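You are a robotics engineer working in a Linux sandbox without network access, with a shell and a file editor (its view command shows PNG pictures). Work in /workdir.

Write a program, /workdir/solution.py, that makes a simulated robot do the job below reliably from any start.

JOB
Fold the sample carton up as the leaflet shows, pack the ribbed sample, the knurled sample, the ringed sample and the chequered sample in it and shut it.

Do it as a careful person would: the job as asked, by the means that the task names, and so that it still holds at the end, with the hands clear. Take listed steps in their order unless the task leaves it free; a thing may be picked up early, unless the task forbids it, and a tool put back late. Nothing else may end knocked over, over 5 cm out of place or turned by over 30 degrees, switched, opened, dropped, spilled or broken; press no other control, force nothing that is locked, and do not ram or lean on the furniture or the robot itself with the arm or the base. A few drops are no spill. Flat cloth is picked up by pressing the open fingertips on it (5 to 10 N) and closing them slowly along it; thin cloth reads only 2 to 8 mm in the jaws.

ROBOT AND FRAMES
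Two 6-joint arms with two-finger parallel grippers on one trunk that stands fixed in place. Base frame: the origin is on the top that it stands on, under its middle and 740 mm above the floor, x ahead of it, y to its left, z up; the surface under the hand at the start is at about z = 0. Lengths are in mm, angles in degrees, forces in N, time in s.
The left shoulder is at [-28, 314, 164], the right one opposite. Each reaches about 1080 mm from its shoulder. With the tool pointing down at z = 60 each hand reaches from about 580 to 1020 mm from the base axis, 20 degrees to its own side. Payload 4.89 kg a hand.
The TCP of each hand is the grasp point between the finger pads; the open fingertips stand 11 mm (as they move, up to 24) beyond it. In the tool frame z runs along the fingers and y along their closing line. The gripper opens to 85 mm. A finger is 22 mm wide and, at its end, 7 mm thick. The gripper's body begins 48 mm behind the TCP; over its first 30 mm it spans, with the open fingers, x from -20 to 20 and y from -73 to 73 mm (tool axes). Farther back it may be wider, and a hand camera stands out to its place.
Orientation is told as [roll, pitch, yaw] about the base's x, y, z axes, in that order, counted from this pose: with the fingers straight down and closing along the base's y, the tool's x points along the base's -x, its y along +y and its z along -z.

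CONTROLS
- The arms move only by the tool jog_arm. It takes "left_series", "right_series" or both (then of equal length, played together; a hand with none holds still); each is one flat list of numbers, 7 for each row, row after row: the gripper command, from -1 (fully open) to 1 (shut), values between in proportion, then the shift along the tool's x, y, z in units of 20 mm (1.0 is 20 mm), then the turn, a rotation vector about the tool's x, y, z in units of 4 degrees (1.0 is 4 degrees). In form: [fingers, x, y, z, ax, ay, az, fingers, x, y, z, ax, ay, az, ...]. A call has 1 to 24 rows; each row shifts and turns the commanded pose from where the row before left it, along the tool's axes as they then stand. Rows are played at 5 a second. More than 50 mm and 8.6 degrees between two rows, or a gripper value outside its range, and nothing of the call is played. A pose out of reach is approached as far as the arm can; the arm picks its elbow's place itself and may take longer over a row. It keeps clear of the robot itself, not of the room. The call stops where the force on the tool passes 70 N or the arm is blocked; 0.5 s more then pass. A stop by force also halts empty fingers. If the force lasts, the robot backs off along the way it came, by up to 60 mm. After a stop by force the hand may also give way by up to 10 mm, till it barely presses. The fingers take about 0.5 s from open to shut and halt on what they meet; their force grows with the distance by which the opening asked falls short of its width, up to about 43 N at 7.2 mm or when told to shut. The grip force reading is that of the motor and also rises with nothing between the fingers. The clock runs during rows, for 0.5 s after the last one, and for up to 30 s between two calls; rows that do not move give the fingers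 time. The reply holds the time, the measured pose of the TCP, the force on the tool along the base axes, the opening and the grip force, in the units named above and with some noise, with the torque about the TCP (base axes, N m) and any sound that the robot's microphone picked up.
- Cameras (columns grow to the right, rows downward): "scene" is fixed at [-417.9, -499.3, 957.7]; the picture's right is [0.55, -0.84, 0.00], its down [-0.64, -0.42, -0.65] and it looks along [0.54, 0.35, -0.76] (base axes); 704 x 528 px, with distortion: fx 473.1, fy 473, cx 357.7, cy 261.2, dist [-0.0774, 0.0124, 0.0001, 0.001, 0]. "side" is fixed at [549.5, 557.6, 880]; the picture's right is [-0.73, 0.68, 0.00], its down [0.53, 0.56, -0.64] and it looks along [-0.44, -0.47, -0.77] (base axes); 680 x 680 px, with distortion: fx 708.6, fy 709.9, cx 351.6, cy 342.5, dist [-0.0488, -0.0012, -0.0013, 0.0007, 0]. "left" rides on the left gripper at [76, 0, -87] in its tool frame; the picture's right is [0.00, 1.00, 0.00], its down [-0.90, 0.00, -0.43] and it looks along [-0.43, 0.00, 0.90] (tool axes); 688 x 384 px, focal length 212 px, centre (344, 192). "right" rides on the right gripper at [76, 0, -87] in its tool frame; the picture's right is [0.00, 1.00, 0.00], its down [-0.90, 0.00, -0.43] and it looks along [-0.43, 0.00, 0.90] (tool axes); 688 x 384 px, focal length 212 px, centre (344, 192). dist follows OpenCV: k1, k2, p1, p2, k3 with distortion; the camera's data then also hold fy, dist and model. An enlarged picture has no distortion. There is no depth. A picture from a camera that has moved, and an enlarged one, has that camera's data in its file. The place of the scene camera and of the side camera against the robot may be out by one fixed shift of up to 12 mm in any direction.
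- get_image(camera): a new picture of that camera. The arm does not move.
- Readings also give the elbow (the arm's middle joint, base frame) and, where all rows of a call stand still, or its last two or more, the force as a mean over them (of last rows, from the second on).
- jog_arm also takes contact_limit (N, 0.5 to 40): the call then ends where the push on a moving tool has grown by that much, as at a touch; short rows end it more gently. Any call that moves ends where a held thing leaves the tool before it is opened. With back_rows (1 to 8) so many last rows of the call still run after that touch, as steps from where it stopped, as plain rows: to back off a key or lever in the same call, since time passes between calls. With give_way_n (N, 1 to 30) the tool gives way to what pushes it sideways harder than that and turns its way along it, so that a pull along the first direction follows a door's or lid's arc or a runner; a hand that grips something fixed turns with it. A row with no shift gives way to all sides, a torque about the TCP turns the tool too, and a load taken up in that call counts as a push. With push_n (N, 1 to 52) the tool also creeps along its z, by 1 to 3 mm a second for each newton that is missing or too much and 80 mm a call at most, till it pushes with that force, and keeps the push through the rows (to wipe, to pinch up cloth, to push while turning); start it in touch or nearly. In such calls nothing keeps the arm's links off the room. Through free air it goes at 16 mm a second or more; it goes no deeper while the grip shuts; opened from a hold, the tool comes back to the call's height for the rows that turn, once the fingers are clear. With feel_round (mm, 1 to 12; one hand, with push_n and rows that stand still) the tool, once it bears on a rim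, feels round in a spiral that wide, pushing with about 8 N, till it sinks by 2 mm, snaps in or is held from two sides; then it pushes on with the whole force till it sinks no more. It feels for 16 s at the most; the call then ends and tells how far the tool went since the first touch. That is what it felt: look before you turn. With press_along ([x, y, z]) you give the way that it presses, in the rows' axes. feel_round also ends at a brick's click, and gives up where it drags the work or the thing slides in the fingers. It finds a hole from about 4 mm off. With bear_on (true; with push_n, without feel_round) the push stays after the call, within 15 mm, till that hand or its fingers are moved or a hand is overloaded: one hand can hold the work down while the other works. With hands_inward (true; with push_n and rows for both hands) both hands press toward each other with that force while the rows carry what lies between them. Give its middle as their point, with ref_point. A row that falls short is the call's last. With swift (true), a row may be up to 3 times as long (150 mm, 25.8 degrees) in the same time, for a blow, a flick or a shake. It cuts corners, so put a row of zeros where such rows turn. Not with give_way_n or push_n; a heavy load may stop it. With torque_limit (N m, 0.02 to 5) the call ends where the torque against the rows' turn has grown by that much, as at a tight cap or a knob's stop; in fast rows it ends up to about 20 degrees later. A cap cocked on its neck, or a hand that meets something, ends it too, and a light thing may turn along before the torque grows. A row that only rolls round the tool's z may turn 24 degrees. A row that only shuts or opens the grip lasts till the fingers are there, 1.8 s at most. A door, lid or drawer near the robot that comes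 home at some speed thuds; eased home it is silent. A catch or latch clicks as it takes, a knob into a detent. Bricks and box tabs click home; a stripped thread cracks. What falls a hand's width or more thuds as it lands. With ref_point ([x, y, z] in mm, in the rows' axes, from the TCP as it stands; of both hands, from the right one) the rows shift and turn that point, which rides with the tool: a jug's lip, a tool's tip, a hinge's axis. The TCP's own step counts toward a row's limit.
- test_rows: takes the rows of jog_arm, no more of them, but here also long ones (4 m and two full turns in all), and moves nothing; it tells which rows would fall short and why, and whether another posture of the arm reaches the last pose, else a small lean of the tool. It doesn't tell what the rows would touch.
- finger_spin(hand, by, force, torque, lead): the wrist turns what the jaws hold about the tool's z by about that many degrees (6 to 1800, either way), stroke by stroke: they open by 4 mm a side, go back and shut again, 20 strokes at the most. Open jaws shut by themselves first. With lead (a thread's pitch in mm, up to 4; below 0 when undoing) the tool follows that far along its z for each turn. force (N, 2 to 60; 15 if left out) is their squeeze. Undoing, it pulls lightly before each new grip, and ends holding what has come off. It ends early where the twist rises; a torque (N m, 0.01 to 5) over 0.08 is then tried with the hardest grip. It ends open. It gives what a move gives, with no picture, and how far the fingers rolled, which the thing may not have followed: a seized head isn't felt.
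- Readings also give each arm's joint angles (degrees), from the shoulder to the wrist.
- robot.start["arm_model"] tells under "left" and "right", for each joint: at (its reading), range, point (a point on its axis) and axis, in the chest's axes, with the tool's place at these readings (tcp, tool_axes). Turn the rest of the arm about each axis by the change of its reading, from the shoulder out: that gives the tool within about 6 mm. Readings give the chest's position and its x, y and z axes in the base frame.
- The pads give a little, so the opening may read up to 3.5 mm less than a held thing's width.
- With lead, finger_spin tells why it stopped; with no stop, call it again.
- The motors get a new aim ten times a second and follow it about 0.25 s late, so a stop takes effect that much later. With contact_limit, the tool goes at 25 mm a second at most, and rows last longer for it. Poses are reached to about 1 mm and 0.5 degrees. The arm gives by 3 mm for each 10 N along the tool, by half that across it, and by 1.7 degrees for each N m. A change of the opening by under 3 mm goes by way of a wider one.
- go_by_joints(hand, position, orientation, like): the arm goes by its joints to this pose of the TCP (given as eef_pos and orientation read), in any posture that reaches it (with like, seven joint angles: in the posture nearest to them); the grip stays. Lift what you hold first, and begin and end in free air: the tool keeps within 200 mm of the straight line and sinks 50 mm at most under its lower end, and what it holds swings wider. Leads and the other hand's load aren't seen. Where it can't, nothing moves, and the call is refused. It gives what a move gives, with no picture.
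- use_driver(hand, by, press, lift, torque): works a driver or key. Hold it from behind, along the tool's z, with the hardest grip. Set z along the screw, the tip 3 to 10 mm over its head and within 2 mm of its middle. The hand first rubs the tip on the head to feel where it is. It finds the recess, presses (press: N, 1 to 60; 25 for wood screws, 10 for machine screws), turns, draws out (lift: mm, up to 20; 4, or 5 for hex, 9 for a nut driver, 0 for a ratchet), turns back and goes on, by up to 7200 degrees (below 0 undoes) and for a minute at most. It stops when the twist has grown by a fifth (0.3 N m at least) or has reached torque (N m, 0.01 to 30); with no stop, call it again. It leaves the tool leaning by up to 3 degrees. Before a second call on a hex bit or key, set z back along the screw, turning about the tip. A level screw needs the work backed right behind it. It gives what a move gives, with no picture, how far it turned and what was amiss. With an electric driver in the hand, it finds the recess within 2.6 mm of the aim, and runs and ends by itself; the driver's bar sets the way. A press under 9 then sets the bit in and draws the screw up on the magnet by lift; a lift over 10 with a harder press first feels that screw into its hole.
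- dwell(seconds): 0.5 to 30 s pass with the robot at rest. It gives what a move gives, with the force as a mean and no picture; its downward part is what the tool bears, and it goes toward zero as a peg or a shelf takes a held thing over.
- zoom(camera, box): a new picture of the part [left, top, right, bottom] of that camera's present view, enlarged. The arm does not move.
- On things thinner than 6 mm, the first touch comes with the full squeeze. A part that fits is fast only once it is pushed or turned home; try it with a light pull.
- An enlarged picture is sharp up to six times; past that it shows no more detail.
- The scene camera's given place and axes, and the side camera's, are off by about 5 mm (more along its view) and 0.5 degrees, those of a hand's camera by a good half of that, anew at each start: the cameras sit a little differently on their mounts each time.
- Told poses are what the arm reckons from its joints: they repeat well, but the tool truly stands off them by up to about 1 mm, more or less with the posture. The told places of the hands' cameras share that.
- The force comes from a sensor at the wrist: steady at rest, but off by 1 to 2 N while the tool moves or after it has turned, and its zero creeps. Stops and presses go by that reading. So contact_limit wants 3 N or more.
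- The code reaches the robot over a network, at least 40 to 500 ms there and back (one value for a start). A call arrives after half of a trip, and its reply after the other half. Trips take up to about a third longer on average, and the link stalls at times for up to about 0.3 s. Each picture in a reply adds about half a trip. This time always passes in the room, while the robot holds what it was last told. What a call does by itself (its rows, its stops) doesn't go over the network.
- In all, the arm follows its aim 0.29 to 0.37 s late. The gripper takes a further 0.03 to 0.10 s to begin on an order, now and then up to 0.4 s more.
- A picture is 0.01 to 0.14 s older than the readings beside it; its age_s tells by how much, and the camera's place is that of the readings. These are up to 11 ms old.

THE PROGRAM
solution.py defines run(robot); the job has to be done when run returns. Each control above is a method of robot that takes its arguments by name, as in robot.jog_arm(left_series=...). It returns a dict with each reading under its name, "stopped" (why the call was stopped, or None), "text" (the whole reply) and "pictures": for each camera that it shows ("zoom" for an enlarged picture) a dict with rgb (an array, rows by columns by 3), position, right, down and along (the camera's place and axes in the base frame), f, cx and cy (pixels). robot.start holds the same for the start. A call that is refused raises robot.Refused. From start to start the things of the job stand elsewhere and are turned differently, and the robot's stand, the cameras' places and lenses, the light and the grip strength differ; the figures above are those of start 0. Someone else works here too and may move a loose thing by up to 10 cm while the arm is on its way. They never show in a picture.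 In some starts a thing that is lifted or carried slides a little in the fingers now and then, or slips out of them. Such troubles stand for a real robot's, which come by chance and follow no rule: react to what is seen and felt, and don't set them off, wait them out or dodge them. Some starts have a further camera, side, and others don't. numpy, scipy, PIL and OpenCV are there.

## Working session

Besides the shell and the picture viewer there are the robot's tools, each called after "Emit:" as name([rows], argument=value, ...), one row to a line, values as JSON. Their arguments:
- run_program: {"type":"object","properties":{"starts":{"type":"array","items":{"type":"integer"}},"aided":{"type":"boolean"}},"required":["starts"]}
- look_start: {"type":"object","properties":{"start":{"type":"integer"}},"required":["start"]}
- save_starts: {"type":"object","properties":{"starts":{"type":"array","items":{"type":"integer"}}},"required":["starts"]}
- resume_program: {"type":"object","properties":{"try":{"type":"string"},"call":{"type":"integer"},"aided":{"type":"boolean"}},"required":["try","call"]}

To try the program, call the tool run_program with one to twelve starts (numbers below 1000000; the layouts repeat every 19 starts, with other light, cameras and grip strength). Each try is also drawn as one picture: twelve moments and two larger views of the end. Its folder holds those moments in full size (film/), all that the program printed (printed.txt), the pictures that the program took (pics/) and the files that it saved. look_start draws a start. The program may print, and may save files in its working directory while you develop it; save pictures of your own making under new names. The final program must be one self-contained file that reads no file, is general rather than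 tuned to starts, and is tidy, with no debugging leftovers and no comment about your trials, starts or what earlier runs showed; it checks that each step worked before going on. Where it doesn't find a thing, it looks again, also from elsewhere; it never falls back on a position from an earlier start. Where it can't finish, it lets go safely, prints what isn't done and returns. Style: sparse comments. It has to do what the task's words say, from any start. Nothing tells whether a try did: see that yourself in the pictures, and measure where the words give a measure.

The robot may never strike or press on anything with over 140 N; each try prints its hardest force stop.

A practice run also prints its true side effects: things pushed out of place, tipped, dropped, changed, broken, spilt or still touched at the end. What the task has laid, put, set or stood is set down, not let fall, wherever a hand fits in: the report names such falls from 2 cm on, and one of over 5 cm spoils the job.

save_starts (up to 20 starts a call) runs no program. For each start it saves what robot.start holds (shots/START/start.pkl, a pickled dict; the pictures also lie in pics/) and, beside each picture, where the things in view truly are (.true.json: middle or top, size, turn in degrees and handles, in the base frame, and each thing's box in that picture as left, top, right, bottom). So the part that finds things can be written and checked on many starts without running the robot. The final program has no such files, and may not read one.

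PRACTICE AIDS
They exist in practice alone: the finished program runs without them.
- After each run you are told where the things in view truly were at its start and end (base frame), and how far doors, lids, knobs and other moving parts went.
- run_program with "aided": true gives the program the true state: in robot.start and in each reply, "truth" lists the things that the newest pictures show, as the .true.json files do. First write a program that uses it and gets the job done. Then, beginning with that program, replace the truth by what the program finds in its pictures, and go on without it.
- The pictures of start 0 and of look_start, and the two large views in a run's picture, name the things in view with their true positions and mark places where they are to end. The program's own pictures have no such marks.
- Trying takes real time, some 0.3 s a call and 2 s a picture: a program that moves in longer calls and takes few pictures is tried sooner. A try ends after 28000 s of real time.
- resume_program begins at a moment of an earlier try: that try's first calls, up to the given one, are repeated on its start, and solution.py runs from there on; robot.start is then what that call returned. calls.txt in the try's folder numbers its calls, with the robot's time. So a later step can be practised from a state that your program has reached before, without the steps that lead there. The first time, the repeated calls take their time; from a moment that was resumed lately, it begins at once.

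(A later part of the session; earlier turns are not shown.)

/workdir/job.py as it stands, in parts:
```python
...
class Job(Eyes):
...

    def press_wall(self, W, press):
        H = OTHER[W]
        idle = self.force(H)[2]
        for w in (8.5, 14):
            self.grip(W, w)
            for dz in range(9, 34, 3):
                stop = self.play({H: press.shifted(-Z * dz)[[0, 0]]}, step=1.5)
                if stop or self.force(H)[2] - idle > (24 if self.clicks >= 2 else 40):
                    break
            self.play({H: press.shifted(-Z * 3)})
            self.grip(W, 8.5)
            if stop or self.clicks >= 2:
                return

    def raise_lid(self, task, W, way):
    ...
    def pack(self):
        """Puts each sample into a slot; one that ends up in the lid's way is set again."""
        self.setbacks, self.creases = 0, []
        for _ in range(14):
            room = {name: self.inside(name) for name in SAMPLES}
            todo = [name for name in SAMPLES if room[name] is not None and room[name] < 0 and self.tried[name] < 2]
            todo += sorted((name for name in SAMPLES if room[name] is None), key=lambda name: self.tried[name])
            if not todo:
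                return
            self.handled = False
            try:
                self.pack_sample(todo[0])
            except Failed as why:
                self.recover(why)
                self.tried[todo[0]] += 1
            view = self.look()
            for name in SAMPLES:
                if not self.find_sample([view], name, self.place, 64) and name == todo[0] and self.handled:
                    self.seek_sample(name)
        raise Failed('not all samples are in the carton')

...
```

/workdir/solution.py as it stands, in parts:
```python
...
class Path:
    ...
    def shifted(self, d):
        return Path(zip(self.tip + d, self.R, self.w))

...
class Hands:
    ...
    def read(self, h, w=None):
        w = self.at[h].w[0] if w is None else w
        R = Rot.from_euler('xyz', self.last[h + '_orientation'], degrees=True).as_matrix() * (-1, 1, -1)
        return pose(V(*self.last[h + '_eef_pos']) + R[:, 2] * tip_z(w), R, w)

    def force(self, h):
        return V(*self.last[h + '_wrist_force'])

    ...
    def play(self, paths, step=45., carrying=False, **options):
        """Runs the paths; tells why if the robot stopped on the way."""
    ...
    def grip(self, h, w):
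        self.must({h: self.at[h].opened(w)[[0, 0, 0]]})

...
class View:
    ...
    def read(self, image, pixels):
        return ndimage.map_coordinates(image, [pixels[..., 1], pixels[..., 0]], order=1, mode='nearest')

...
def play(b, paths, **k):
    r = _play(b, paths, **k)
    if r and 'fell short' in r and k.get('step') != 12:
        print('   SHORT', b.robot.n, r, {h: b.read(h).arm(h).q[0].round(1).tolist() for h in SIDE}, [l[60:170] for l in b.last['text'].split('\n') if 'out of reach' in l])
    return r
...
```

```bash
cd /workdir && cat see.py; cat mk.sh; cat dbg.py
```

```text
# Pictures

EYE = V(76, 0, -87)
LENS = np.array([[0, 1, 0], [-.903, 0, -.43], [-.43, 0, .903]])
OVERVIEWS = 0 * Z, V(-70, -110, 40), V(40, 100, -40), V(-40, 0, 90)
UNEXPLORED = 500, 0, 0, 250, 600, 280, 0
TABLE = np.mgrid[0:380:10, -550:380:10, 0:1].reshape(3, -1).T
SAMPLES = 'ribbed', 'knurled', 'ringed', 'chequered'
THICK = {'board': 7, **dict.fromkeys(SAMPLES, 16.5)}
# From -1 (unlike) to 1 (like), by the logarithms of warmth, greenness and brightness against those of the table.
CUES = {'card': lambda w, g, l: (w - .11) / .09,
        'paper': lambda w, g, l: np.minimum(np.minimum((.03 * l - .04 - w) / .035, (w + .3) / .05), (l + .7) / .2),
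        'board': lambda w, g, l: np.minimum(np.minimum((-.13 - w) / .1, (w + .6) / .1), (-.15 - l) / .2),
        'ribbed': lambda w, g, l: (-.19 - g) / .16,
        'knurled': lambda w, g, l: np.minimum((g - .085) / .07, (w - .2) / .15),
        'ringed': lambda w, g, l: (-.45 - w) / .25,
        'chequered': lambda w, g, l: np.minimum(np.minimum((-.05 - w) / .07, (w + .21) / .05), (l + .8) / .35)}


def view_pose(eye, cam):
    """The shut hand with its camera at eye, looking down past the fingers."""
    R = tool(level(cam), -level(cam), 10)
    return pose(eye + R @ (Z * 24 - EYE), R)


def behind_balls(eye, points, balls):
    c = balls[:, :3] - eye
    miss = dot(c, c) - balls[:, 3] ** 2
    far = np.linalg.norm(points - eye, axis=1)[:, None]
    t = (points - eye) / far @ c.T
    return ((miss > 0) & (miss < t * t) & (t > 0) & (t < far)).any(1)


def rim_of(outline, step):
    """Points along a level outline, and the way out at each."""
    corners, rim = np.c_[outline, np.zeros(len(outline))], []
    for a, b in zip(corners, np.roll(corners, 1, 0)):
        out, n = unit(np.cross(b - a, Z)), max(1, round(np.linalg.norm(b - a) / step))
        out *= np.sign(out @ (a - corners.mean(0)))
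        rim += [(a + (b - a) * (k + .5) / n, out) for k in range(n)]
    return np.array(rim)


def card_edges():
    rims = [rim_of(panel[3], 4) for panel in PANELS.values()]
    sides = [rim_of(panel[3], 999)[np.minimum(np.arange(8), len(panel[3]) - 1)] for panel in PANELS.values()]
    bounds = np.array([np.c_[s[:, 1, :2], -dot(s[:, 0], s[:, 1])].T for s in sides])
    return np.repeat(np.arange(len(rims)), [len(r) for r in rims]), np.vstack(rims), bounds


EDGE_PANEL, EDGES, BOUNDS = card_edges()


class Camera:
    """What is learnt of a hand's camera: how it sits off its told pose, and how it shows the table's colour."""

    def __init__(self):
        self.error, self.table = np.zeros(6), V(.2, .02, 4.85)


class View:
    def __init__(self, camera, picture, balls):
        self.camera, self.picture, self.balls, self.cues = camera, picture, balls, {}
        r, g, b = np.log(cv2.GaussianBlur(picture['rgb'].astype(np.float32), (0, 0), .8) + 4).transpose(2, 0, 1)
        self.maps = np.stack([r - b, g - (r + b) / 2, (r + g + b) / 3])
        self.f, self.centre, self.size = picture['f'], V(picture['cx'], picture['cy']), V(*r.shape[::-1])
        self.told = V(*picture['position']), np.array([picture[k] for k in ('right', 'down', 'along')], float)
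        pixels = np.mgrid[:r.shape[0] // 4, :r.shape[1] // 4][::-1].transpose(1, 2, 0) * 4 + 1.5
        hidden = behind_balls(self.told[0], self.told[0] + unit(self.rays(pixels.reshape(-1, 2))) * 1500, balls)
        clear = cv2.erode(np.uint8(~hidden).reshape(pixels.shape[:2]), np.ones((3, 3)))
        self.clear = cv2.resize(clear, r.shape[::-1], interpolation=cv2.INTER_NEAREST).astype(np.float32)
        self.clear[[0, -1]] = self.clear[:, [0, -1]] = 0

    @property
    def pose(self):
        (eye, axes), error = self.told, self.camera.error
        return eye + error[:3] @ axes, cv2.Rodrigues(np.radians(error[3:]))[0] @ axes

    def rays(self, pixels):
        return np.c_[(pixels - self.centre) / self.f, np.ones(len(pixels))] @ self.pose[1]

    def project(self, points):
        eye, axes = self.pose
        p = (points - eye) @ axes.T
        return p[..., :2] / np.maximum(p[..., 2:], .01) * self.f + self.centre

    def read(self, image, pixels):
        return ndimage.map_coordinates(image, [pixels[..., 1], pixels[..., 0]], order=1, mode='nearest')

    def sees(self, points):
        return self.read(self.clear, self.project(points)) > .99

    def colours(self, points):
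        return np.stack([self.read(m, self.project(points[self.sees(points)])) for m in self.maps], 1)

    def cue(self, name):
        if name not in self.cues:
            self.cues[name] = np.float32(np.clip(CUES[name](*self.maps - self.camera.table[:, None, None]), -1, 1))
        return self.cues[name]

    def contrast(self, name, rim, reach, spots, yaw):
        """For a rim laid at each of the spots: the summed fall of a cue across it, and how much of it is in view."""
        eye, axes = self.pose
        reach += 1.6 * eye[2] / self.f
        p, out = to_base((0, 0, yaw), rim).transpose(1, 0, 2)
        p = p - Z * THICK.get(name, 0) * (dot(eye - spots.mean(0) - p, out) > 0)[:, None]
        probes = p + out * reach * V(-1, 1)[:, None, None]
        x, y, z = np.float32(axes @ (spots - eye).T)[:, :, None, None] + np.float32(probes @ axes.T).transpose(2, 0, 1)[:, None]
        scale, (width, height) = np.float32(self.f) / np.maximum(z, 1), self.size.astype(int)
        i = np.clip(y * scale + np.float32(self.centre[1] + .5), 0, height - 1).astype(np.int32) * width
        i += np.clip(x * scale + np.float32(self.centre[0] + .5), 0, width - 1).astype(np.int32)
        like, seen = self.cue(name).take(i), self.clear.take(i).prod(1)
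        return ((like[:, 0] - np.maximum(like[:, 1], -.6) + .4) / 2 * seen).sum(1), seen.sum(1)


def hunt(views, name, rim, near, span, turn, step, fine=1.):
    """The place (x, y, yaw), within span and turn of near, where a rim bounds a cue; None if it does so nowhere."""
    lever, least = np.linalg.norm(rim[:, 0, :2], axis=1).mean(), {'paper': .38, 'card': .45, 'board': .45}.get(name, .52)

    def scan(middle, span, turn, step, rim):
        ticks = lambda half, gap: np.arange(-math.ceil(half / gap), math.ceil(half / gap) + 1) * gap
        spots = V(*middle[:2], 0) + np.array([(x, y, 0) for x in ticks(span[0], step) for y in ticks(span[1], step)])
        found = []
        for yaw in middle[2] + ticks(turn, math.degrees(step / lever)):
            total, seen = np.sum([v.contrast(name, rim, .7 * step, spots, yaw) for v in views], 0)
            gain = total - .85 * least * seen
            k = gain.argmax()
            found.append((gain[k], V(*spots[k, :2], yaw), total[k] > least * max(seen[k], .3 * len(rim))))
        return sorted(found, key=lambda f: -f[0])

    found = scan(near, span, turn, step, rim[::1 + len(rim) // 70])[:5]
    while step > fine:
        step /= 2
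        found = [scan(f[1], (2 * step,) * 2, math.degrees(2 * step / lever), step, rim)[0] for f in found]
        found = sorted(found, key=lambda f: -f[0])[:-2 if len(found) > 2 else 1]
    return found[0][1] if found[0][2] else None


def box_rim(length, width, z, step):
    return rim_of(mirrored([(length / 2, -width / 2), (length / 2, width / 2)]), step) + [Z * z, 0 * Z]


LEAFLET_RIM = box_rim(420, 301, 0, 20) @ rv(X, 61.6).T + [V(0, -25, 132.5), 0 * Z]
BOARD_RIM = box_rim(316, 90, 7, 12)
BLANK_RIM = EDGES[((EDGES[:, 0] + 6 * EDGES[:, 1])[:, :2] @ BOUNDS[:, :2] + BOUNDS[:, 2:]).max(2).min(0) > 0][::2]


def sample_rim(floor):
    return box_rim(46, 46, floor + 16.5, 4)


class Outline:
    """The carton's edges that a view shows at a supposed place and shape, against the table or against other card."""

    def __init__(self, view, place, shape):
        self.view, self.frames = view, shape.frames(place)
        R, t = self.frames
        eyes = ((view.pose[0] - t)[:, None] @ R)[:, 0]
        p, out, eye = EDGES[:, 0], EDGES[:, 1], eyes[EDGE_PANEL]
        face = Z * np.where((dot(eye - p, out) > 0) == (eye[:, 2] > 1.5), -1, 1)[:, None]
        self.panel, self.local = EDGE_PANEL, p + .8 * out + 1.5 * (Z + face)
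        pixel, along, off = view.project(self.points(self.frames, np.stack([0 * p, np.cross(out, Z), out + face])))
        along, off = along - pixel, off - pixel
        normal = along[:, ::-1] * (1, -1) / (np.linalg.norm(along, axis=1)[:, None] + 1e-6)
        normal *= np.sign(dot(normal, off))[:, None]
        point = self.points(self.frames)
        depth = (point - view.pose[0]) @ view.pose[1][2]
        scale = view.f / np.maximum(depth, 1)
        beyond = self.depth(pixel + normal * (2 * scale[:, None] + 2), eyes)
        keep = (self.depth(pixel - normal * 1.5, eyes) > depth - 6) & (beyond > depth + 10)
        keep &= (np.linalg.norm(along, axis=1) > .4 * scale) & (view.read(view.clear, pixel) > .99)
        self.panel, self.local, self.pixel, self.normal, self.scale, self.outer = (
            a[keep] for a in (self.panel, self.local, pixel, normal, scale, beyond == np.inf))
        apart = (self.pixel[:, None] - self.pixel) / self.scale[:, None, None]
        across, along = dot(apart, self.normal[:, None]), dot(apart, self.normal[:, None, ::-1] * (1, -1))
        self.share = 1 / (np.clip(1.5 - abs(across) / 2, 0, 1) * np.clip(1 - abs(along) / 4, 0, 1)).sum(1)

    def points(self, frames, shift=0):
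        R, t = frames
        return (R[self.panel] @ (self.local + shift)[..., None])[..., 0] + t[self.panel]

    def depth(self, pixels, eyes):
        """The depth of the nearest panel at each pixel."""
        d = self.view.rays(pixels) @ self.frames[0]
        t = (1.5 - eyes[:, 2:]) / (d[..., 2] + 1e-9)
        uv = eyes[:, None, :2] + d[..., :2] * t[..., None]
        inside = (uv @ BOUNDS[:, :2] + BOUNDS[:, 2:]).max(2) < 1.2
        return np.where(inside & (t > 0), t, np.inf).min(0)

    def edges(self, reach):
        """For each edge point: the offset in pixels of the best edge within reach, and its strength from 0 to 1."""
        steps = np.arange(-reach - 1, reach + 2)
        pixels = self.pixel[:, None] + self.normal[:, None] * steps[:, None]
        along = (self.normal[:, ::-1] * (1.5, -1.5))[:, None]
        warm, light = (np.mean([self.view.read(self.view.maps[k], pixels + along * s) for s in (-1, 0, 1)], 0) for k in (0, 2))
        fall = np.where(self.outer[:, None], (warm[:, :-2] - warm[:, 2:]) / .09, abs(light[:, :-2] - light[:, 2:]) / .16)
        fall *= self.view.read(self.view.clear, pixels[:, 1:-1])
        k = np.clip((np.minimum(fall, 1.5) + fall / 50 - abs(steps[1:-1]) / (3 * reach)).argmax(1), 1, 2 * reach - 1)
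        a, b, c = (fall[np.arange(len(k)), k + i] for i in (-1, 0, 1))
        return k - reach + np.clip((c - a) / np.maximum(4 * b - 2 * a - 2 * c, 1e-3), -1, 1), np.clip(np.max([a, b, c], 0), 0, 1)

    def score(self, inner=1):
        """The evidence for the supposed carton: edges where they should be, and card all over its area."""
        covered = np.zeros(self.view.clear.shape, np.uint8)
        for R, t, panel in zip(*self.frames, PANELS.values()):
            corners = self.view.project(np.c_[panel[3], np.full(len(panel[3]), 1.5)] @ R.T + t)
            cv2.fillConvexPoly(covered, np.int32(np.clip(corners, -3000, 3000) * 8), 1, shift=3)
        area = (self.view.cue('card') * self.view.clear)[covered > 0].sum() * (330 / self.view.f) ** 2
        return (self.edges(2)[1] - .45) @ (self.share * np.where(self.outer, 1, inner)) + area / 30


def silhouette(view, place, shape):
    """The edges that would part the carton from the table in a view, as a rim in the carton's frame."""
    o = Outline(view, place, shape)
    a, b = (view.rays(o.pixel + o.normal * k) for k in (0, 1))
    out = unit(a / a[:, 2:] - b / b[:, 2:]) @ rv(Z, place[2])
    return np.stack([to_carton(place, o.points(o.frames)), out], 1)[o.outer]


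def fit_carton(views, place, shape, creases, reaches, cameras=()):
    """Draws the model onto the edges in the views; the cameras' errors are fitted along with it."""
    if not views:
        raise Failed('the carton is not in view')

    def apply(x):
        for camera, error in zip(cameras, x[3 + len(creases):].reshape(-1, 6)):
            camera.error = error
        return x[:3], shape.but(dict(zip(creases, x[3:])))

    def offsets(x):
        at, bent = apply(x)
        frames = bent.frames(at)
        return np.concatenate([dot(o.view.project(o.points(frames)) - o.pixel, o.normal) for o in outlines])

    x = np.concatenate([place, [shape[name] for name in creases], *(camera.error for camera in cameras)])
    prior = np.r_[x[:3 + len(creases)], np.zeros(6 * len(cameras))]
    firm = V(20, 20, 10, *[6] * len(creases), *[1.5, 1.5, 1.5, .12, .12, .12] * len(cameras)) ** -2
    for reach in reaches:
        outlines = [Outline(view, *apply(x)) for view in views]
        miss, strength = np.hstack([o.edges(reach) for o in outlines])
        trust = np.concatenate([np.where(o.outer, 1, .3) * o.share for o in outlines]) * np.clip(2 * strength - .7, 0, 1)
        J = np.stack([offsets(x + d) for d in np.eye(len(x)) * .05], 1) / .05
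        d = 0 * x
        for tolerance in (reach, reach / 2, reach / 3, reach / 3):
            w = trust / (1 + ((miss - J @ d) / tolerance) ** 2) ** 2
            d = np.linalg.solve(J.T * w @ J + np.diag(firm), J.T @ (w * miss) + firm * (prior - x))
        x = x + d
    return apply(x)


# The ways that creases which bend together are found standing.
STANCES = {'front': [dict(front=a, top=b, inner=c) for a, b, c in ((0, 0, 0), (16, 7, 7), (45, 45, 60), (90, 80, 100))],
           'back': [dict(back=a, lid=0) for a in (0, 20, 38)],
           'lid': [dict(back=a, lid=b, flap=c) for a, b, c in ((50, 15, 55), (50, 35, 55), (70, 45, 55), (87, 72, 75), (88, 92, 87))]}
SWINGS = {'front': (-6, 100, 2.5), 'top': (-6, 100, 6), 'back': (-4, 100, 1), 'lid': (-15, 98, 1.5)}


def edges_found(views, place, shape, reach=2):
    """The share of the carton's edges that the views show where they should be, and the number of points tried."""
    outlines = [Outline(view, place, shape) for view in views]
    found = np.concatenate([o.edges(reach)[1] > .45 for o in outlines])
    share = np.concatenate([o.share for o in outlines])
    return found @ share / max(share.sum(), 1), share.sum()


def read_carton(view, place, shape, creases, fixed):
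    """The carton's place and shape in a view, with the given creases tried at all angles."""
    free = [name for name in PANELS if name in {*creases, *shape.folds} - {*fixed}]
    doubtful = [name for name in free if name in creases]
    settle = lambda place, shape, *reaches: fit_carton([view], place, shape, free, reaches)
    score = lambda guess: Outline(view, *guess).score()
    guesses = [shape] + [shape.but(stance) for name in doubtful for stance in STANCES.get(name, ())]
    place, shape = max((settle(place, guess, 18, 10, 5, 3) for guess in guesses), key=score)
    for name in doubtful:
        angles = [shape[name], *np.arange(*SWINGS.get(name, (-60 * (name[0] == 'ear'), 125, 4)))]
        shape = max((shape.but({name: a}) for a in angles), key=lambda s: score((place, s)) - abs(s[name] - shape[name]) / 20)
    return settle(place, shape, 5, 3, 2)


def carton_moved(views, place, shape):
    """Whether pictures from close by speak against the carton's supposed place."""
    found, tried = edges_found(views, place, shape, 4)
    if tried < 20:
        return False
    other, _ = fit_carton(views, place, shape, [], (24, 12, 6, 4))
    shift = np.linalg.norm(to_base(other, 80 * np.eye(3)) - to_base(place, 80 * np.eye(3)), axis=1).max()
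    return found < .45 or shift > 5 and edges_found(views, other, shape, 4)[0] > found + .12
cat lib0.py kin.py core.py model.py ops.py act.py plan.py see.py job.py "$@" > solution.py; python3 -m py_compile solution.py


import pickle, time, sys, traceback
np.set_printoptions(precision=1, suppress=True, linewidth=200)
DRY = False
LAYS=[((20.0, 165.0, -15.0), [(410.0, 188.0, -100.0, 210.0, 96.5, 270.0, 146.0), (199.1, -230.9, -154.9, 158.0, 45.0, 25.0, 0.0)]), ((167.0, 182.0, -30.0), [(478.0, 69.0, -104.0, 210.0, 96.5, 270.0, 146.0), (289.3, -255.1, -168.1, 158.0, 45.0, 25.0, 0.0)]), ((72.0, 180.0, -24.0), [(449.0, 85.0, -80.0, 210.0, 96.5, 270.0, 146.0), (287.6, -299.3, 29.4, 158.0, 45.0, 25.0, 0.0)]), ((35.0, 168.0, 4.0), [(425.0, 103.0, -81.0, 210.0, 96.5, 270.0, 146.0), (133.3, -263.7, 170.4, 158.0, 45.0, 25.0, 0.0)]), ((41.0, 228.0, 17.0), [(454.0, 117.0, -88.0, 210.0, 96.5, 270.0, 146.0), (213.1, -295.5, -77.3, 158.0, 45.0, 25.0, 0.0)]), ((175.0, 230.0, -6.0), [(480.0, 76.0, -91.0, 210.0, 96.5, 270.0, 146.0), (166.0, -232.5, 148.5, 158.0, 45.0, 25.0, 0.0)]), ((210.0, 164.0, -1.0), [(453.0, 102.0, -86.0, 210.0, 96.5, 270.0, 146.0), (309.6, -293.2, 159.5, 158.0, 45.0, 25.0, 0.0)]), ((47.0, 225.0, -29.0), [(385.0, 34.0, -100.0, 210.0, 96.5, 270.0, 146.0), (130.7, -290.5, -8.8, 158.0, 45.0, 25.0, 0.0)]), ((89.0, 235.0, 25.0), [(400.0, 143.0, -83.0, 210.0, 96.5, 270.0, 146.0), (253.0, -264.9, 61.2, 158.0, 45.0, 25.0, 0.0)]), ((83.0, 182.0, -22.0), [(461.0, 125.0, -90.0, 210.0, 96.5, 270.0, 146.0), (298.6, -253.9, -164.5, 158.0, 45.0, 25.0, 0.0)]), ((80.0, 219.0, -2.0), [(443.0, 68.0, -72.0, 210.0, 96.5, 270.0, 146.0), (159.5, -274.2, 3.3, 158.0, 45.0, 25.0, 0.0)]), ((110.0, 233.0, -13.0), [(443.0, 93.0, -88.0, 210.0, 96.5, 270.0, 146.0), (290.3, -269.0, -28.8, 158.0, 45.0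, 25.0, 0.0)]), ((72.0, 182.0, -12.0), [(492.0, 83.0, -75.0, 210.0, 96.5, 270.0, 146.0), (282.5, -291.5, 168.9, 158.0, 45.0, 25.0, 0.0)]), ((37.0, 165.0, -8.0), [(390.0, 105.0, -97.0, 210.0, 96.5, 270.0, 146.0), (206.3, -242.9, -26.3, 158.0, 45.0, 25.0, 0.0)]), ((15.0, 216.0, -7.0), [(437.0, 119.0, -100.0, 210.0, 96.5, 270.0, 146.0), (152.0, -231.7, -171.7, 158.0, 45.0, 25.0, 0.0)]), ((171.0, 216.0, 12.0), [(426.0, 121.0, -77.0, 210.0, 96.5, 270.0, 146.0), (230.2, -247.8, -3.5, 158.0, 45.0, 25.0, 0.0)]), ((102.0, 204.0, 11.0), [(453.0, 14.0, -99.0, 210.0, 96.5, 270.0, 146.0), (116.5, -241.1, -177.5, 158.0, 45.0, 25.0, 0.0)]), ((66.0, 236.0, 34.0), [(465.0, 109.0, -91.0, 210.0, 96.5, 270.0, 146.0), (291.6, -219.8, -160.2, 158.0, 45.0, 25.0, 0.0)]), ((29.0, 201.0, 11.0), [(450.0, 109.0, -78.0, 210.0, 96.5, 270.0, 146.0), (150.3, -244.8, 164.5, 158.0, 45.0, 25.0, 0.0)])]
NAMES = {'front': 'front wall', 'top': 'wall top', 'inner': 'inner wall', 'back': 'back wall', 'lid': 'lid', 'flap': 'lid flap'}
for s, c in ((1, 'left'), (-1, 'right')):
    NAMES['side', s] = c + ' side'; NAMES['wing', s] = c + ' lid wing'; NAMES['ear', s, 1] = c + ' front ear'; NAMES['ear', s, -1] = c + ' back ear'
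def parts(r): return {t['name'].replace('sample carton ', ''): t for t in r.get('truth', [])}
def angles(r): return ' '.join('%s=%.0f' % (''.join(w[0] for w in k.split()) if k != 'lid' else k, t['now']) for k, t in sorted(parts(r).items()) if abs(t.get('now', 0)) > 2)
def pl(r):
    t = parts(r).get('sample carton')
    return t and V(*t['centre'][:2], t['yaw'] % 360 - 180)

import builtins
def print(*a):
    if DRY or str(a[0]).startswith('Not done'): builtins.print(*a)
    if str(a[0]).startswith('Not done') and sys.exc_info()[0] not in (None, Failed): builtins.print(traceback.format_exc()[-300:])
    if not DRY:
        with open('log.txt', 'a') as f: builtins.print(*a, file=f)

class Spy:
    """wraps the robot: remembers the newest reply and all truth seen"""
    def __init__(s, robot): s.r = robot; s.start = robot.start; s.Refused = robot.Refused; s.now = robot.start; s.n = 0; s.known = parts(robot.start); s.fmax = 0
    def __getattr__(s, k):
        def f(**a):
            r = getattr(s.r, k)(**a); s.now = r; s.n += 1; s.known.update(parts(r))
            if r.get('stopped') and 'changed by' not in r['stopped']: print('   STOP', s.n, r['stopped'][:90])
            if r.get('heard') and not DRY: print('   heard', s.n, r['heard'])
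            for h in SIDE:
                if h + '_wrist_force' in r and k == 'jog_arm' and h + '_series' in a and 'push_n' not in a: s.fmax = max(s.fmax, np.linalg.norm(r[h + '_wrist_force']))
            return r
        return f

def log(b, *a):
    print('[%d t%.0f]' % (b.robot.n, b.last['time_s']), *a)
def wrap(cls, name, before=None, after=None):
    f = getattr(cls, name)
    def g(b, *a, **k):
        if before: before(b, *a, **k)
        t = time.process_time(); r = f(b, *a, **k); b.cpu = time.process_time() - t
        if after: after(b, r, *a, **k)
        return r
    setattr(cls, name, g)
def keep(b, v, h, *a):
    v.hand = h; v.truth = b.robot.now.get('truth'); v.n = b.robot.n; v.at = {h: tuple(b.read(h))[0] for h in SIDE}
def save(b, kind, views, **more):
    if DRY: return
    pickle.dump(dict(kind=kind, place=b.place, folds=b.shape.folds, samples=dict(b.samples), blocks=b.blocks, known=b.robot.known, more=more, cams={h: (c.error, c.table) for h, c in b.cameras.items()}, latched=b.latched,
                     views=[dict(hand=v.hand, balls=v.balls, truth=v.truth, at=v.at, n=v.n, picture={k: v.picture[k] for k in ('rgb', 'position', 'right', 'down', 'along', 'f', 'cx', 'cy')}) for v in views]),
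                open('d%03d_%s.pkl' % (b.robot.n, kind), 'wb'))
wrap(Eyes, 'picture', after=keep)
wrap(Planner, 'plan', after=lambda b, r, *a: log(b, 'plan', r[0][0].name, r[0][1], r[1][-1], 'cost %.0f room %.0f' % (r[0][2]['cost'], r[0][4]) if len(r[0]) == 5 else r[0][0].grips.R[r[0][2], :, 2], 'legs %d cpu %.0f' % (len(r[1]), b.cpu)))
wrap(Cell, 'bear', after=lambda b, r, *a: log(b, '  bear', to_carton((0, 0, b.place[2]), r[0]), '%.0f N' % (r[1] * 4)))
_play = Hands.play
def play(b, paths, **k):
    r = _play(b, paths, **k)
    if r and 'fell short' in r and k.get('step') != 12:
        print('   SHORT', b.robot.n, r, {h: b.read(h).arm(h).q[0].round(1).tolist() for h in SIDE}, [l[60:170] for l in b.last['text'].split('\n') if 'out of reach' in l])
    return r
Hands.play = play
def traced(name, keys):
    f = getattr(Job, name)
    def g(b, *a):
        b.trace = keys.split()
        if not DRY: print('  >', name, a[1] if len(a) > 1 else a[0], {h: (to_carton(b.place, p.tip[0]).round().tolist(), (rv(Z, -b.place[2]) @ p.R[0, :, 2]).round(1).tolist()) for h, p in b.at.items()})
        try: return f(b, *a)
        finally: b.trace = None
    setattr(Job, name, g)
for n, k in (('roll_front', 'fw wt iw'), ('raise_lid', 'bw lid'), ('shut_lid', 'bw lid lf llw rlw'), ('pack_sample', '')): traced(n, k)
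def after_play(b, r, paths, **k):
    if getattr(b, 'trace', None) is None or DRY: return
    a = ' '.join(x for x in angles(b.last).split() if x.split('=')[0] in b.trace); p = pl(b.last)
    print('    ~', b.robot.n, *['%s %s F%s w%.1f' % (h[0], to_carton(b.place, b.read(h).tip[0]).round().astype(int).tolist(), (rv(Z, -b.place[2]) @ b.force(h)).round().astype(int).tolist(), b.width(h)) for h in SIDE if h in paths or h == b.holder],
          '' if p is None or abs(p - b.place).max() < 2 else 'MOVED %s' % to_carton((0, 0, b.place[2]), p - b.place).round(), a, (r or '')[:50])
wrap(Hands, 'play', after=after_play)
def short(k): return ''.join(w[0] for w in NAMES[k].split()) if k != 'lid' else k
def on_measure(b, r, view, guess):
    save(b, 'look', [view], creases=b.creases, guess=guess, result=(r[0], r[1], r[2].folds))
    found, place, shape = r; t = {'truth': view.truth or []}; p = pl(t); P = parts(t)
    bad = ' '.join('%s=%.0f/%.0f' % (short(k), shape[k], P[n]['now']) if n in P else '%s=%.0f' % (short(k), shape[k]) for k, n in NAMES.items()
                   if k in b.creases or n in P and abs(P[n]['now'] - shape[k]) > 7)
    log(b, 'look', view.hand[0], '%.2f' % found, place, 'moved', (place - b.place).round(), 'err', None if p is None else place - p, bad, 'Fmax %.0f cpu %.0f' % (b.robot.fmax, b.cpu)); b.robot.fmax = 0
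wrap(Eyes, 'measure', after=on_measure)
_score = Outline.score
def score(o, inner=1):
    r = _score(o, inner)
    if not inner: JOB[0].flush = o.view; JOB[0].scores = getattr(JOB[0], 'scores', []) + [round(float(r))]
    return r
Outline.score = score
def on_flush(b, r):
    if DRY: return
    t = {'truth': b.flush.truth or []}; p = pl(t); save(b, 'flush', [b.flush])
    log(b, 'flush', r, b.scores, 'eye', to_carton(b.place, b.flush.pose[0]).round(), None if p is None else b.place - p, [x for x in angles(t).split() if x[:2] in ('li', 'bw', 'lf')]); b.scores = []
wrap(Eyes, 'lid_is_flush', after=on_flush)
wrap(Eyes, 'find_leaflet', before=lambda b, views: b.place is None and save(b, 'stock', views))
wrap(Eyes, 'take_stock', after=lambda b, r, views: log(b, 'stock', r, [np.round(x[:3]).tolist() for x in b.blocks], 'cpu %.0f' % b.cpu))
wrap(Eyes, 'calibrate', after=lambda b, r: log(b, 'calibrated', b.place, {h: c.error for h, c in b.cameras.items()}))
def on_sample(b, r, views, name, near, span):
    t = parts({'truth': views[0].truth or []}).get(name + ' sample'); s = b.samples.get(name)
    if span > 64 and len(views) == 1: save(b, 'spot', views, name=name, near=near, span=span)
    inside = t and b.place is not None and abs(to_carton(b.place, V(*t['centre']))[:2]).max() < 80
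    if span > 64 or r or inside:
        log(b, '  sample', name, r, s if span > 64 or s is None else to_carton(b.place, s[[0, 1, 3]]), 'err', t and s is not None and V(*(s[:2] - t['centre'][:2]), (s[2] - t['yaw'] + 45) % 90 - 45, s[3] - t['foot_top_z'][0]))
wrap(Eyes, 'find_sample', after=on_sample)
_moved = carton_moved
def carton_moved(views, place, shape):
    r = _moved(views, place, shape); p = pl({'truth': views[-1].truth or []})
    if r or p is not None and abs(p - place).max() > 4:
        print('   hover', views[-1].n, r, None if p is None else p - place); save(JOB[0], 'hover', views)
    return r
JOB = []
wrap(Eyes, '__init__', after=lambda b, *a: JOB.append(b))
_run = run
def run(robot):
    r = Spy(robot)
    _run(r)
    print('END', r.n, angles({'truth': list(r.known.values())}))
```

```bash
cd /workdir && for s in 79 82 80 85; do d=$(ls -d runs/064_start$s*); echo == $d; awk '/> roll_front/{p=1} p&&/look/{print; p=0} p' $d/log.txt | cut -c1-170 | tail -32; done
```

```text
== runs/064_start79
  > roll_front right {'left': ([-45.0, -61.0, 4.0], [-0.2, -0.2, -1.0]), 'right': ([42.0, 215.0, 5.0], [-0.3, -0.0, -1.0])}
    ~ 232 l [-44, -60, 3] F[-3, -5, 38] w0.0 r [43, 85, 22] F[1, 7, 2] w10.4  fw=90 iw=110 wt=69 
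    ~ 233 l [-42, -58, 24] F[0, 0, -1] w0.0  fw=90 iw=110 wt=70 
    ~ 235 l [-41, 81, 67] F[-1, -2, -7] w0.0  fw=90 iw=110 wt=70 
    ~ 236 r [43, 83, 22] F[0, 0, 3] w9.2  fw=90 iw=110 wt=70 
    ~ 237 l [-42, 82, 57] F[-2, -3, -6] w0.0  fw=90 iw=110 wt=70 
    ~ 238 l [-42, 82, 57] F[-2, -4, 1] w0.0  fw=90 iw=109 wt=71 
    ~ 239 l [-42, 82, 57] F[-2, -5, 7] w0.0  fw=90 iw=106 wt=74 
   heard 240 click, click
    ~ 240 l [-42, 83, 56] F[-2, -7, 17] w0.0  fw=90 iw=99 wt=82 
    ~ 241 l [-42, 83, 56] F[-1, -7, 23] w0.0  fw=90 iw=99 wt=82 
    ~ 242 l [-42, 83, 64] F[-1, -1, -8] w0.0  fw=90 iw=99 wt=82 
    ~ 243 r [43, 82, 22] F[0, -1, 0] w9.6  fw=90 iw=99 wt=82 
    ~ 244 r [43, 82, 23] F[0, -1, 0] w34.4  fw=90 iw=99 wt=80 
    ~ 245 r [59, 83, 80] F[0, 0, 0] w34.4  fw=90 iw=99 wt=80 
[250 t548] look l 1.00 [  98.4  149.2 -102.9] moved [-0.  1. -0.] err [0.4 0.2 0.1] fw=90 wt=80/80 iw=100 ls=90/89 lfe=90/90 lbe=85/85 rs=90/89 rfe=90 rbe=85/85 Fmax 24 c
== runs/064_start82
    ~ 308 l [-52, 83, 49] F[-6, -2, 22] w0.0 MOVED [ 2. 10.  0.] fw=79 iw=108 wt=17 
    ~ 309 l [-51, 83, 49] F[-8, -2, 29] w0.0 MOVED [ 2. 10.  0.] fw=79 iw=109 wt=16 
    ~ 310 l [-51, 83, 48] F[-9, -4, 35] w0.0 MOVED [ 2. 10.  0.] fw=80 iw=112 wt=15 
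    ~ 311 l [-51, 82, 47] F[-10, -5, 43] w0.0 MOVED [ 2. 10.  0.] fw=82 iw=118 wt=10 
    ~ 312 l [-52, 84, 64] F[-1, -1, -1] w0.0 MOVED [ 2. 11.  0.] fw=83 iw=119 wt=9 
    ~ 313 r [41, 82, 21] F[1, -1, 0] w47.1 MOVED [ 2. 11.  0.] fw=83 iw=119 wt=9 
    ~ 314 r [41, 82, 21] F[0, 0, 0] w47.1 MOVED [ 2. 11.  0.] fw=83 iw=119 wt=9 
    ~ 315 l [-52, 84, 58] F[0, -1, 0] w0.0 MOVED [ 2. 11.  0.] fw=83 iw=119 wt=9 
    ~ 316 l [-52, 84, 55] F[-1, 0, 0] w0.0 MOVED [ 2. 11.  0.] fw=83 iw=119 wt=9 
    ~ 317 l [-52, 84, 52] F[-1, -1, 0] w0.0 MOVED [ 2. 11.  0.] fw=83 iw=119 wt=9 
    ~ 318 l [-52, 84, 50] F[-1, -1, 0] w0.0 MOVED [ 2. 11.  0.] fw=83 iw=119 wt=9 
    ~ 319 l [-52, 84, 48] F[-1, -3, 6] w0.0 MOVED [ 2. 12.  0.] fw=83 iw=119 wt=9 
    ~ 320 l [-51, 84, 48] F[-3, -3, 14] w0.0 MOVED [ 2. 12.  0.] fw=83 iw=119 wt=9 
    ~ 321 l [-51, 83, 47] F[-4, -4, 20] w0.0 MOVED [ 2. 12.  0.] fw=84 iw=122 wt=8 
    ~ 322 l [-51, 83, 45] F[-5, -7, 25] w0.0 MOVED [ 2. 12.  0.] fw=85 iw=125 wt=8 
   STOP 323 stopped in row 3 (right hand): the held thing left the tool; the commanded pose is now the
    ~ 324 l [-52, 83, 34] F[-1, 0, 0] w0.0 MOVED [-10.   8.  -7.] fw=90 iw=120 wt=53 
    ~ 325 l [-52, 83, 64] F[-1, -1, -1] w0.0 MOVED [-10.   8.  -7.] fw=90 iw=120 wt=53 
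    ~ 326 r [41, 83, 22] F[0, 0, 0] w9.9  fw=90 iw=120 wt=58 
    ~ 329 l [-52, 84, 67] F[-2, 0, 0] w0.0  fw=90 iw=119 wt=60 
    ~ 330 r [41, 84, 21] F[0, 0, 0] w9.5  fw=90 iw=119 wt=60 
    ~ 331 l [-51, 83, 59] F[-2, 0, -1] w0.0  fw=90 iw=119 wt=60 
    ~ 332 l [-51, 83, 57] F[-2, 1, 4] w0.0  fw=90 iw=119 wt=60 
    ~ 333 l [-51, 83, 56] F[-4, -1, 12] w0.0  fw=90 iw=110 wt=70 
   heard 334 click, click
    ~ 334 l [-51, 82, 55] F[-5, -1, 18] w0.0  fw=90 iw=100 wt=80 
    ~ 335 l [-51, 82, 55] F[-7, -1, 25] w0.0  fw=90 iw=99 wt=81 
    ~ 336 l [-52, 83, 65] F[-2, 0, -1] w0.0  fw=90 iw=99 wt=81 
    ~ 337 r [41, 83, 22] F[0, 0, 0] w9.5  fw=90 iw=99 wt=81 
    ~ 338 r [41, 83, 23] F[0, 0, 0] w34.6  fw=90 iw=99 wt=80 
    ~ 339 r [58, 83, 81] F[0, 0, -1] w34.6  fw=90 iw=99 wt=80 
[344 t757] look l 0.99 [119.2 140.1 -46.8] moved [ 0. -1.  0.] err [ 0.2 -0.9  0.2] fw=90/90 wt=80/80 iw=100/99 ls=90/90 lfe=90/90 lbe=85/85 rs=90/90 rfe=90/90 rbe=85/84 
== runs/064_start80
  > roll_front left {'left': ([-42.0, 215.0, 2.0], [0.0, 0.0, -1.0]), 'right': ([-1.0, -61.0, 4.0], [-0.2, -0.2, -1.0])}
    ~ 265 l [-42, 84, 18] F[0, 3, 0] w11.3 r [-1, -60, 4] F[6, -5, 38] w0.0  fw=90 iw=108 wt=70 
    ~ 266 r [3, -58, 21] F[0, 0, 0] w0.0  fw=90 iw=109 wt=69 the right arm fell short
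    ~ 268 r [43, 82, 69] F[-3, 3, 5] w0.0  fw=90 iw=110 wt=69 
    ~ 269 l [-42, 84, 19] F[0, 0, -1] w9.8  fw=90 iw=110 wt=69 
    ~ 270 r [42, 82, 61] F[-3, 2, 8] w0.0  fw=90 iw=111 wt=69 
    ~ 271 r [42, 82, 61] F[-2, 2, 14] w0.0  fw=90 iw=111 wt=69 
    ~ 272 r [42, 82, 60] F[-1, 2, 20] w0.0  fw=90 iw=105 wt=75 
   heard 273 click, click
    ~ 273 r [42, 82, 59] F[0, 1, 28] w0.0  fw=90 iw=100 wt=81 
    ~ 274 r [42, 82, 59] F[1, 0, 33] w0.0  fw=90 iw=100 wt=81 
    ~ 275 r [42, 82, 66] F[-3, 3, 4] w0.0  fw=90 iw=100 wt=81 
    ~ 276 l [-42, 84, 19] F[0, 0, -1] w9.8  fw=90 iw=100 wt=81 
    ~ 277 l [-42, 84, 21] F[-1, 0, 0] w34.3  fw=90 iw=100 wt=80 
    ~ 278 l [-42, 84, 80] F[0, 0, -1] w34.3  fw=90 iw=100 wt=80 
[283 t616] look l 0.99 [110.  122.4 -71.4] moved [-1.  2.  0.] err [-1.   0.4  0.6] fw=90 wt=80/80 iw=100 ls=90/89 lfe=90 lbe=85/83 rs=90/89 rfe=90/90 rbe=85/84 Fmax 33 c
== runs/064_start85
  > roll_front left {'left': ([-42.0, 215.0, 2.0], [0.0, 0.0, -1.0]), 'right': ([44.0, -30.0, 2.0], [-0.0, 0.0, -1.0])}
    ~ 267 l [-42, 85, 20] F[-4, 5, 2] w10.5 r [43, -29, 2] F[6, -4, 40] w0.0 MOVED [-2.  1. -0.] fw=90 iw=109 wt=69 
    ~ 268 r [45, -30, 20] F[0, 0, -1] w0.0  fw=90 iw=109 wt=69 the right arm fell short
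    ~ 270 r [41, 82, 69] F[2, 0, 0] w0.0  fw=90 iw=109 wt=69 
    ~ 271 l [-41, 83, 20] F[0, 0, 2] w9.7  fw=90 iw=110 wt=70 
   STOP 272 stopped in row 3 (left hand): the held thing left the tool; the commanded pose is now the 
    ~ 273 r [42, 81, 61] F[1, 0, 0] w0.0  fw=90 iw=109 wt=71 
    ~ 274 r [42, 82, 61] F[1, -1, 6] w0.0  fw=90 iw=107 wt=73 
   heard 275 click, click
    ~ 275 r [42, 81, 60] F[1, -2, 12] w0.0  fw=90 iw=100 wt=80 
    ~ 276 r [42, 82, 60] F[2, -4, 20] w0.0  fw=90 iw=100 wt=80 
    ~ 277 r [42, 82, 59] F[5, -4, 27] w0.0  fw=90 iw=100 wt=81 
    ~ 278 r [42, 81, 67] F[2, 0, -2] w0.0  fw=90 iw=100 wt=81 
    ~ 279 l [-41, 83, 19] F[0, 0, -1] w9.7  fw=90 iw=100 wt=81 
    ~ 280 l [-41, 83, 21] F[0, 0, 0] w34.3  fw=90 iw=100 wt=80 
    ~ 281 l [-42, 82, 80] F[0, 0, 0] w34.3  fw=90 iw=100 wt=80 
[286 t604] look l 1.00 [126.6 130.2 -73.4] moved [0. 1. 0.] err [ 0.6  0.2 -0.4] fw=90 wt=80/80 iw=100/100 ls=90/89 lfe=90 lbe=85/86 rs=90/89 rfe=90 rbe=85/83 Fmax 27 cpu
```

```bash
cd /workdir && d=$(ls -d runs/064_start82*); grep -n "roll_front" $d/log.txt; awk '/plan front/{p=1} p' $d/log.txt | cut -c1-190 | sed -n 1,62p
```

```text
38:  > roll_front left {'left': ([42.0, 215.0, 5.0], [-0.3, 0.0, -1.0]), 'right': ([-0.0, -29.0, 2.0], [0.0, -0.0, -1.0])}
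59:  > roll_front right {'left': ([-44.0, -0.0, 2.0], [-0.0, 0.3, -1.0]), 'right': ([42.0, 88.0, 73.0], [-0.3, 0.0, -1.0])}
[201 t466] plan front left [120.6 166.9 -45.2] cost 0 room 26 legs 11 cpu 0
[213 t496] look l 0.99 [120.4 166.4 -44.8] moved [-0. -0.  0.] err [-0.6 -0.6  0.2] fw=-1/0 wt=-2 iw=7 Fmax 2 cpu 1
[213 t496] plan front left [120.4 166.4 -44.8] cost 0 room 26 legs 1 cpu 0
[231 t536]   bear [-0.   0.4 -0.2] 13 N
[238 t555] look l 0.95 [120.7 166.7 -44.9] moved [ 0.  0. -0.] err [-0.3 -0.3  0.1] fw=20/16 wt=2 iw=3 Fmax 13 cpu 1
[238 t555] plan front right [100.7 146.7 -44.9] cost 15 room 18 legs 2 cpu 0
[251 t580] look l 0.95 [102.2 145.7 -44.8] moved [ 2. -1.  0.] err [ 0.2 -0.3  0.2] fw=22/16 wt=-0 iw=1 ls=88/87 lfe=84/86 lbe=87/85 rs=86/86 rfe=84/85 rbe=87/84 Fmax 2 cpu 4
[251 t580] plan front left [102.2 145.7 -44.8] cost 15 room 16 legs 1 cpu 0
  > roll_front left {'left': ([42.0, 215.0, 5.0], [-0.3, 0.0, -1.0]), 'right': ([-0.0, -29.0, 2.0], [0.0, -0.0, -1.0])}
    ~ 262 l [42, 82, 21] F[-1, -2, 1] w19.4 r [-1, -27, 2] F[4, -8, 40] w0.0 MOVED [-1.  2. -0.] fw=89 iw=76 wt=87 
    ~ 263 r [0, -29, 19] F[-1, -2, 0] w0.0 MOVED [-1.  4. -0.] fw=89 iw=77 wt=87 the right arm fell short
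    ~ 265 r [-52, 87, 70] F[-1, -1, 0] w0.0 MOVED [-0.  3. -0.] fw=89 iw=79 wt=86 
    ~ 266 l [42, 83, 22] F[0, 0, 2] w18.6 MOVED [-0.  3. -0.] fw=89 iw=79 wt=85 
    ~ 267 r [-52, 87, 69] F[-2, -1, 0] w0.0 MOVED [-0.  3. -0.] fw=89 iw=80 wt=85 
    ~ 268 r [-52, 87, 69] F[-2, -1, 1] w0.0 MOVED [-0.  3.  1.] fw=89 iw=81 wt=84 
    ~ 269 r [-52, 87, 69] F[-2, -1, 1] w0.0 MOVED [-0.  3.  1.] fw=89 iw=81 wt=84 
   SHORT 270 the right arm fell short {'left': [35.1, -7.2, 143.1, 120.9, 91.7, -9.5], 'right': [79.2, 27.3, 109.3, 162.1, 106.2, 30.1]} []
    ~ 270 r [-52, 87, 69] F[-2, -1, 1] w0.0 MOVED [-0.  3.  1.] fw=89 iw=82 wt=84 the right arm fell short
    ~ 271 r [-52, 87, 69] F[-2, -1, 1] w0.0 MOVED [-0.  3.  1.] fw=89 iw=82 wt=83 
    ~ 272 l [42, 82, 22] F[0, 0, 2] w17.9 MOVED [-0.  3.  1.] fw=89 iw=83 wt=83 
    ~ 273 l [43, 83, 24] F[0, -1, 1] w34.6 MOVED [-0.  6.  1.] fw=88 iw=70 wt=78 
    ~ 274 l [58, 83, 81] F[0, 4, -4] w35.3 MOVED [16. 13. -3.] fw=84 iw=63 wt=68 
Trying again: the tabs do not click home
   SHORT 277 the right arm fell short {'left': [36.3, -14.8, 128.0, 98.7, 92.1, -8.2], 'right': [79.1, 27.3, 109.3, 162.1, 106.2, 30.1]} ["ow 1 (row 1: the arm would meet the robot's body; s
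   SHORT 280 the left arm fell short {'left': [36.6, -15.0, 121.1, 91.1, 91.8, -8.0], 'right': [79.1, 22.0, 106.9, 154.4, 106.2, 30.1]} ['w 4 (row 4: the arm would meet the other arm; short 
   SHORT 281 the left arm fell short {'left': [36.6, -14.9, 121.0, 91.0, 91.9, -7.9], 'right': [79.1, 22.0, 106.9, 154.4, 106.2, 30.1]} ['w 1 (row 1: the arm would meet the other arm; short 
   SHORT 282 the right arm fell short {'left': [36.6, -14.9, 121.0, 91.0, 91.9, -7.9], 'right': [80.2, 17.9, 107.1, 150.1, 106.6, 31.1]} ["ow 4 (row 4: the arm would meet the robot's body; s
[286 t652] look r 1.00 [118.8 140.6 -47.3] moved [17. -5. -3.] err [-0.2 -0.4 -0.3] fw=54 wt=43 iw=50/48 ls=87/87 lfe=86/86 lbe=85/85 rs=88/88 rfe=86 rbe=84/84 Fmax 5 cpu 5
[286 t652] plan front right [118.8 140.6 -47.3] cost 15 room 27 legs 1 cpu 1
  > roll_front right {'left': ([-44.0, -0.0, 2.0], [-0.0, 0.3, -1.0]), 'right': ([42.0, 88.0, 73.0], [-0.3, 0.0, -1.0])}
    ~ 298 l [-41, 0, 2] F[-1, 6, 38] w0.0 r [41, 77, 27] F[1, -22, 17] w51.7 MOVED [3. 2. 1.] fw=76 iw=100 wt=23 
    ~ 299 l [-45, -5, 22] F[0, 0, -1] w0.0 MOVED [2. 8. 1.] fw=77 iw=106 wt=18 
    ~ 301 l [-51, 84, 67] F[0, 0, 0] w0.0 MOVED [2. 9. 1.] fw=78 iw=106 wt=18 
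    ~ 302 r [40, 83, 26] F[-1, -4, 11] w50.9 MOVED [2. 9. 1.] fw=78 iw=106 wt=18 
    ~ 303 l [-52, 83, 57] F[-1, 0, 0] w0.0 MOVED [2. 9. 1.] fw=78 iw=106 wt=18 
    ~ 304 l [-52, 83, 54] F[0, -1, 0] w0.0 MOVED [ 2. 10.  1.] fw=78 iw=106 wt=18 
    ~ 305 l [-52, 83, 52] F[0, -1, 0] w0.0 MOVED [ 2. 10.  0.] fw=78 iw=106 wt=18 
    ~ 306 l [-52, 83, 50] F[-2, 0, 6] w0.0 MOVED [ 2. 10.  0.] fw=78 iw=106 wt=18 
    ~ 307 l [-52, 83, 50] F[-3, -2, 13] w0.0 MOVED [ 2. 10.  0.] fw=78 iw=107 wt=18 
    ~ 308 l [-52, 83, 49] F[-6, -2, 22] w0.0 MOVED [ 2. 10.  0.] fw=79 iw=108 wt=17 
    ~ 309 l [-51, 83, 49] F[-8, -2, 29] w0.0 MOVED [ 2. 10.  0.] fw=79 iw=109 wt=16 
    ~ 310 l [-51, 83, 48] F[-9, -4, 35] w0.0 MOVED [ 2. 10.  0.] fw=80 iw=112 wt=15 
    ~ 311 l [-51, 82, 47] F[-10, -5, 43] w0.0 MOVED [ 2. 10.  0.] fw=82 iw=118 wt=10 
    ~ 312 l [-52, 84, 64] F[-1, -1, -1] w0.0 MOVED [ 2. 11.  0.] fw=83 iw=119 wt=9 
    ~ 313 r [41, 82, 21] F[1, -1, 0] w47.1 MOVED [ 2. 11.  0.] fw=83 iw=119 wt=9 
    ~ 314 r [41, 82, 21] F[0, 0, 0] w47.1 MOVED [ 2. 11.  0.] fw=83 iw=119 wt=9 
    ~ 315 l [-52, 84, 58] F[0, -1, 0] w0.0 MOVED [ 2. 11.  0.] fw=83 iw=119 wt=9 
    ~ 316 l [-52, 84, 55] F[-1, 0, 0] w0.0 MOVED [ 2. 11.  0.] fw=83 iw=119 wt=9 
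    ~ 317 l [-52, 84, 52] F[-1, -1, 0] w0.0 MOVED [ 2. 11.  0.] fw=83 iw=119 wt=9 
    ~ 318 l [-52, 84, 50] F[-1, -1, 0] w0.0 MOVED [ 2. 11.  0.] fw=83 iw=119 wt=9 
    ~ 319 l [-52, 84, 48] F[-1, -3, 6] w0.0 MOVED [ 2. 12.  0.] fw=83 iw=119 wt=9 
    ~ 320 l [-51, 84, 48] F[-3, -3, 14] w0.0 MOVED [ 2. 12.  0.] fw=83 iw=119 wt=9 
    ~ 321 l [-51, 83, 47] F[-4, -4, 20] w0.0 MOVED [ 2. 12.  0.] fw=84 iw=122 wt=8 
    ~ 322 l [-51, 83, 45] F[-5, -7, 25] w0.0 MOVED [ 2. 12.  0.] fw=85 iw=125 wt=8 
   STOP 323 stopped in row 3 (right hand): the held thing left the tool; the commanded pose is now the
    ~ 324 l [-52, 83, 34] F[-1, 0, 0] w0.0 MOVED [-10.   8.  -7.] fw=90 iw=120 wt=53 
    ~ 325 l [-52, 83, 64] F[-1, -1, -1] w0.0 MOVED [-10.   8.  -7.] fw=90 iw=120 wt=53 
    ~ 326 r [41, 83, 22] F[0, 0, 0] w9.9  fw=90 iw=120 wt=58 
    ~ 329 l [-52, 84, 67] F[-2, 0, 0] w0.0  fw=90 iw=119 wt=60 
    ~ 330 r [41, 84, 21] F[0, 0, 0] w9.5  fw=90 iw=119 wt=60 
    ~ 331 l [-51, 83, 59] F[-2, 0, -1] w0.0  fw=90 iw=119 wt=60 
    ~ 332 l [-51, 83, 57] F[-2, 1, 4] w0.0  fw=90 iw=119 wt=60 
```

```bash
cd /workdir && mkdir -p bak5 && cp *.py bak5/ && python3 - <<'E'
s=open('job.py').read()
s=s.replace("""                if stop or self.force(H)[2] - idle > (24 if self.clicks >= 2 else 40):
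                    break
            self.play({H: press.shifted(-Z * 3)})
            self.grip(W, 8.5)
            if stop or self.clicks >= 2:
                return
""","""                if stop or self.force(H)[2] - idle > (24 if self.clicks >= 2 else 40):
                    break
            self.play({H: press.shifted(-Z * 3)})
            self.grip(W, 8.5)
            if stop:
                return
""")
s=s.replace("""    def press_wall(self, W, press):
""","""    def press_wall(self, W, press):
        \"\"\"Presses the wall down in a tight pinch, which lines the tabs up, then in a loose one, which lets it settle.\"\"\"
""")
s=s.replace("key=lambda name: self.tried[name])","key=lambda name: self.tried[name] // 2)").replace("for _ in range(14):\n            room","for _ in range(16):\n            room")
open('job.py','w').write(s)
E
sh mk.sh; grep -n -B1 -A1 -Pzo '\n\n\n\n.*\n' solution.py | head; python3 -m pyflakes solution.py 2>&1 | head; sed -n 50,60p solution.py; awk 'length>150' solution.py | wc -l; cat drys.sh
```

```text
python3.13: No module named pyflakes
    """Fingers down with the camera on the side cam, then the wrist leant toward a level direction."""
    return rv(np.cross(Z, toward), tilt) @ np.stack([cam, np.cross(cam, Z), -Z], 1)


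# The arms

LIMITS = np.array([[-170, 170], [-95, 112], [2, 164], [-66, 273], [-170, 170], [-175, 175]], float)


def arm_ik(h, P, R):
    """Elbow-up joint angles (N, 6), a reach mask and the link points for TCP poses."""
2
# drys.sh "layouts" [from [to]]
export OMP_NUM_THREADS=1 OPENBLAS_NUM_THREADS=1
for i in $1; do rm -f tmp/dry/$i.txt; touch tmp/dry/$i.txt; done
echo $1 | tr ' ' '\n' | timeout 575 xargs -P2 -I{} sh -c "python3 -u dry.py {} $2 $3 > tmp/dry/{}.txt 2>&1"
for i in $1; do echo "$i: carries $(grep -c 'legs [2-9]\|legs 1[0-9]' tmp/dry/$i.txt) minroom $(grep -o 'room [-0-9]*' tmp/dry/$i.txt | sort -k2 -n | head -1) $(grep -h 'again\|Not done\|Error\|END' tmp/dry/$i.txt | cut -c1-90 | uniq -c | tr -s ' ' | tr '\n' '|')"; done
```

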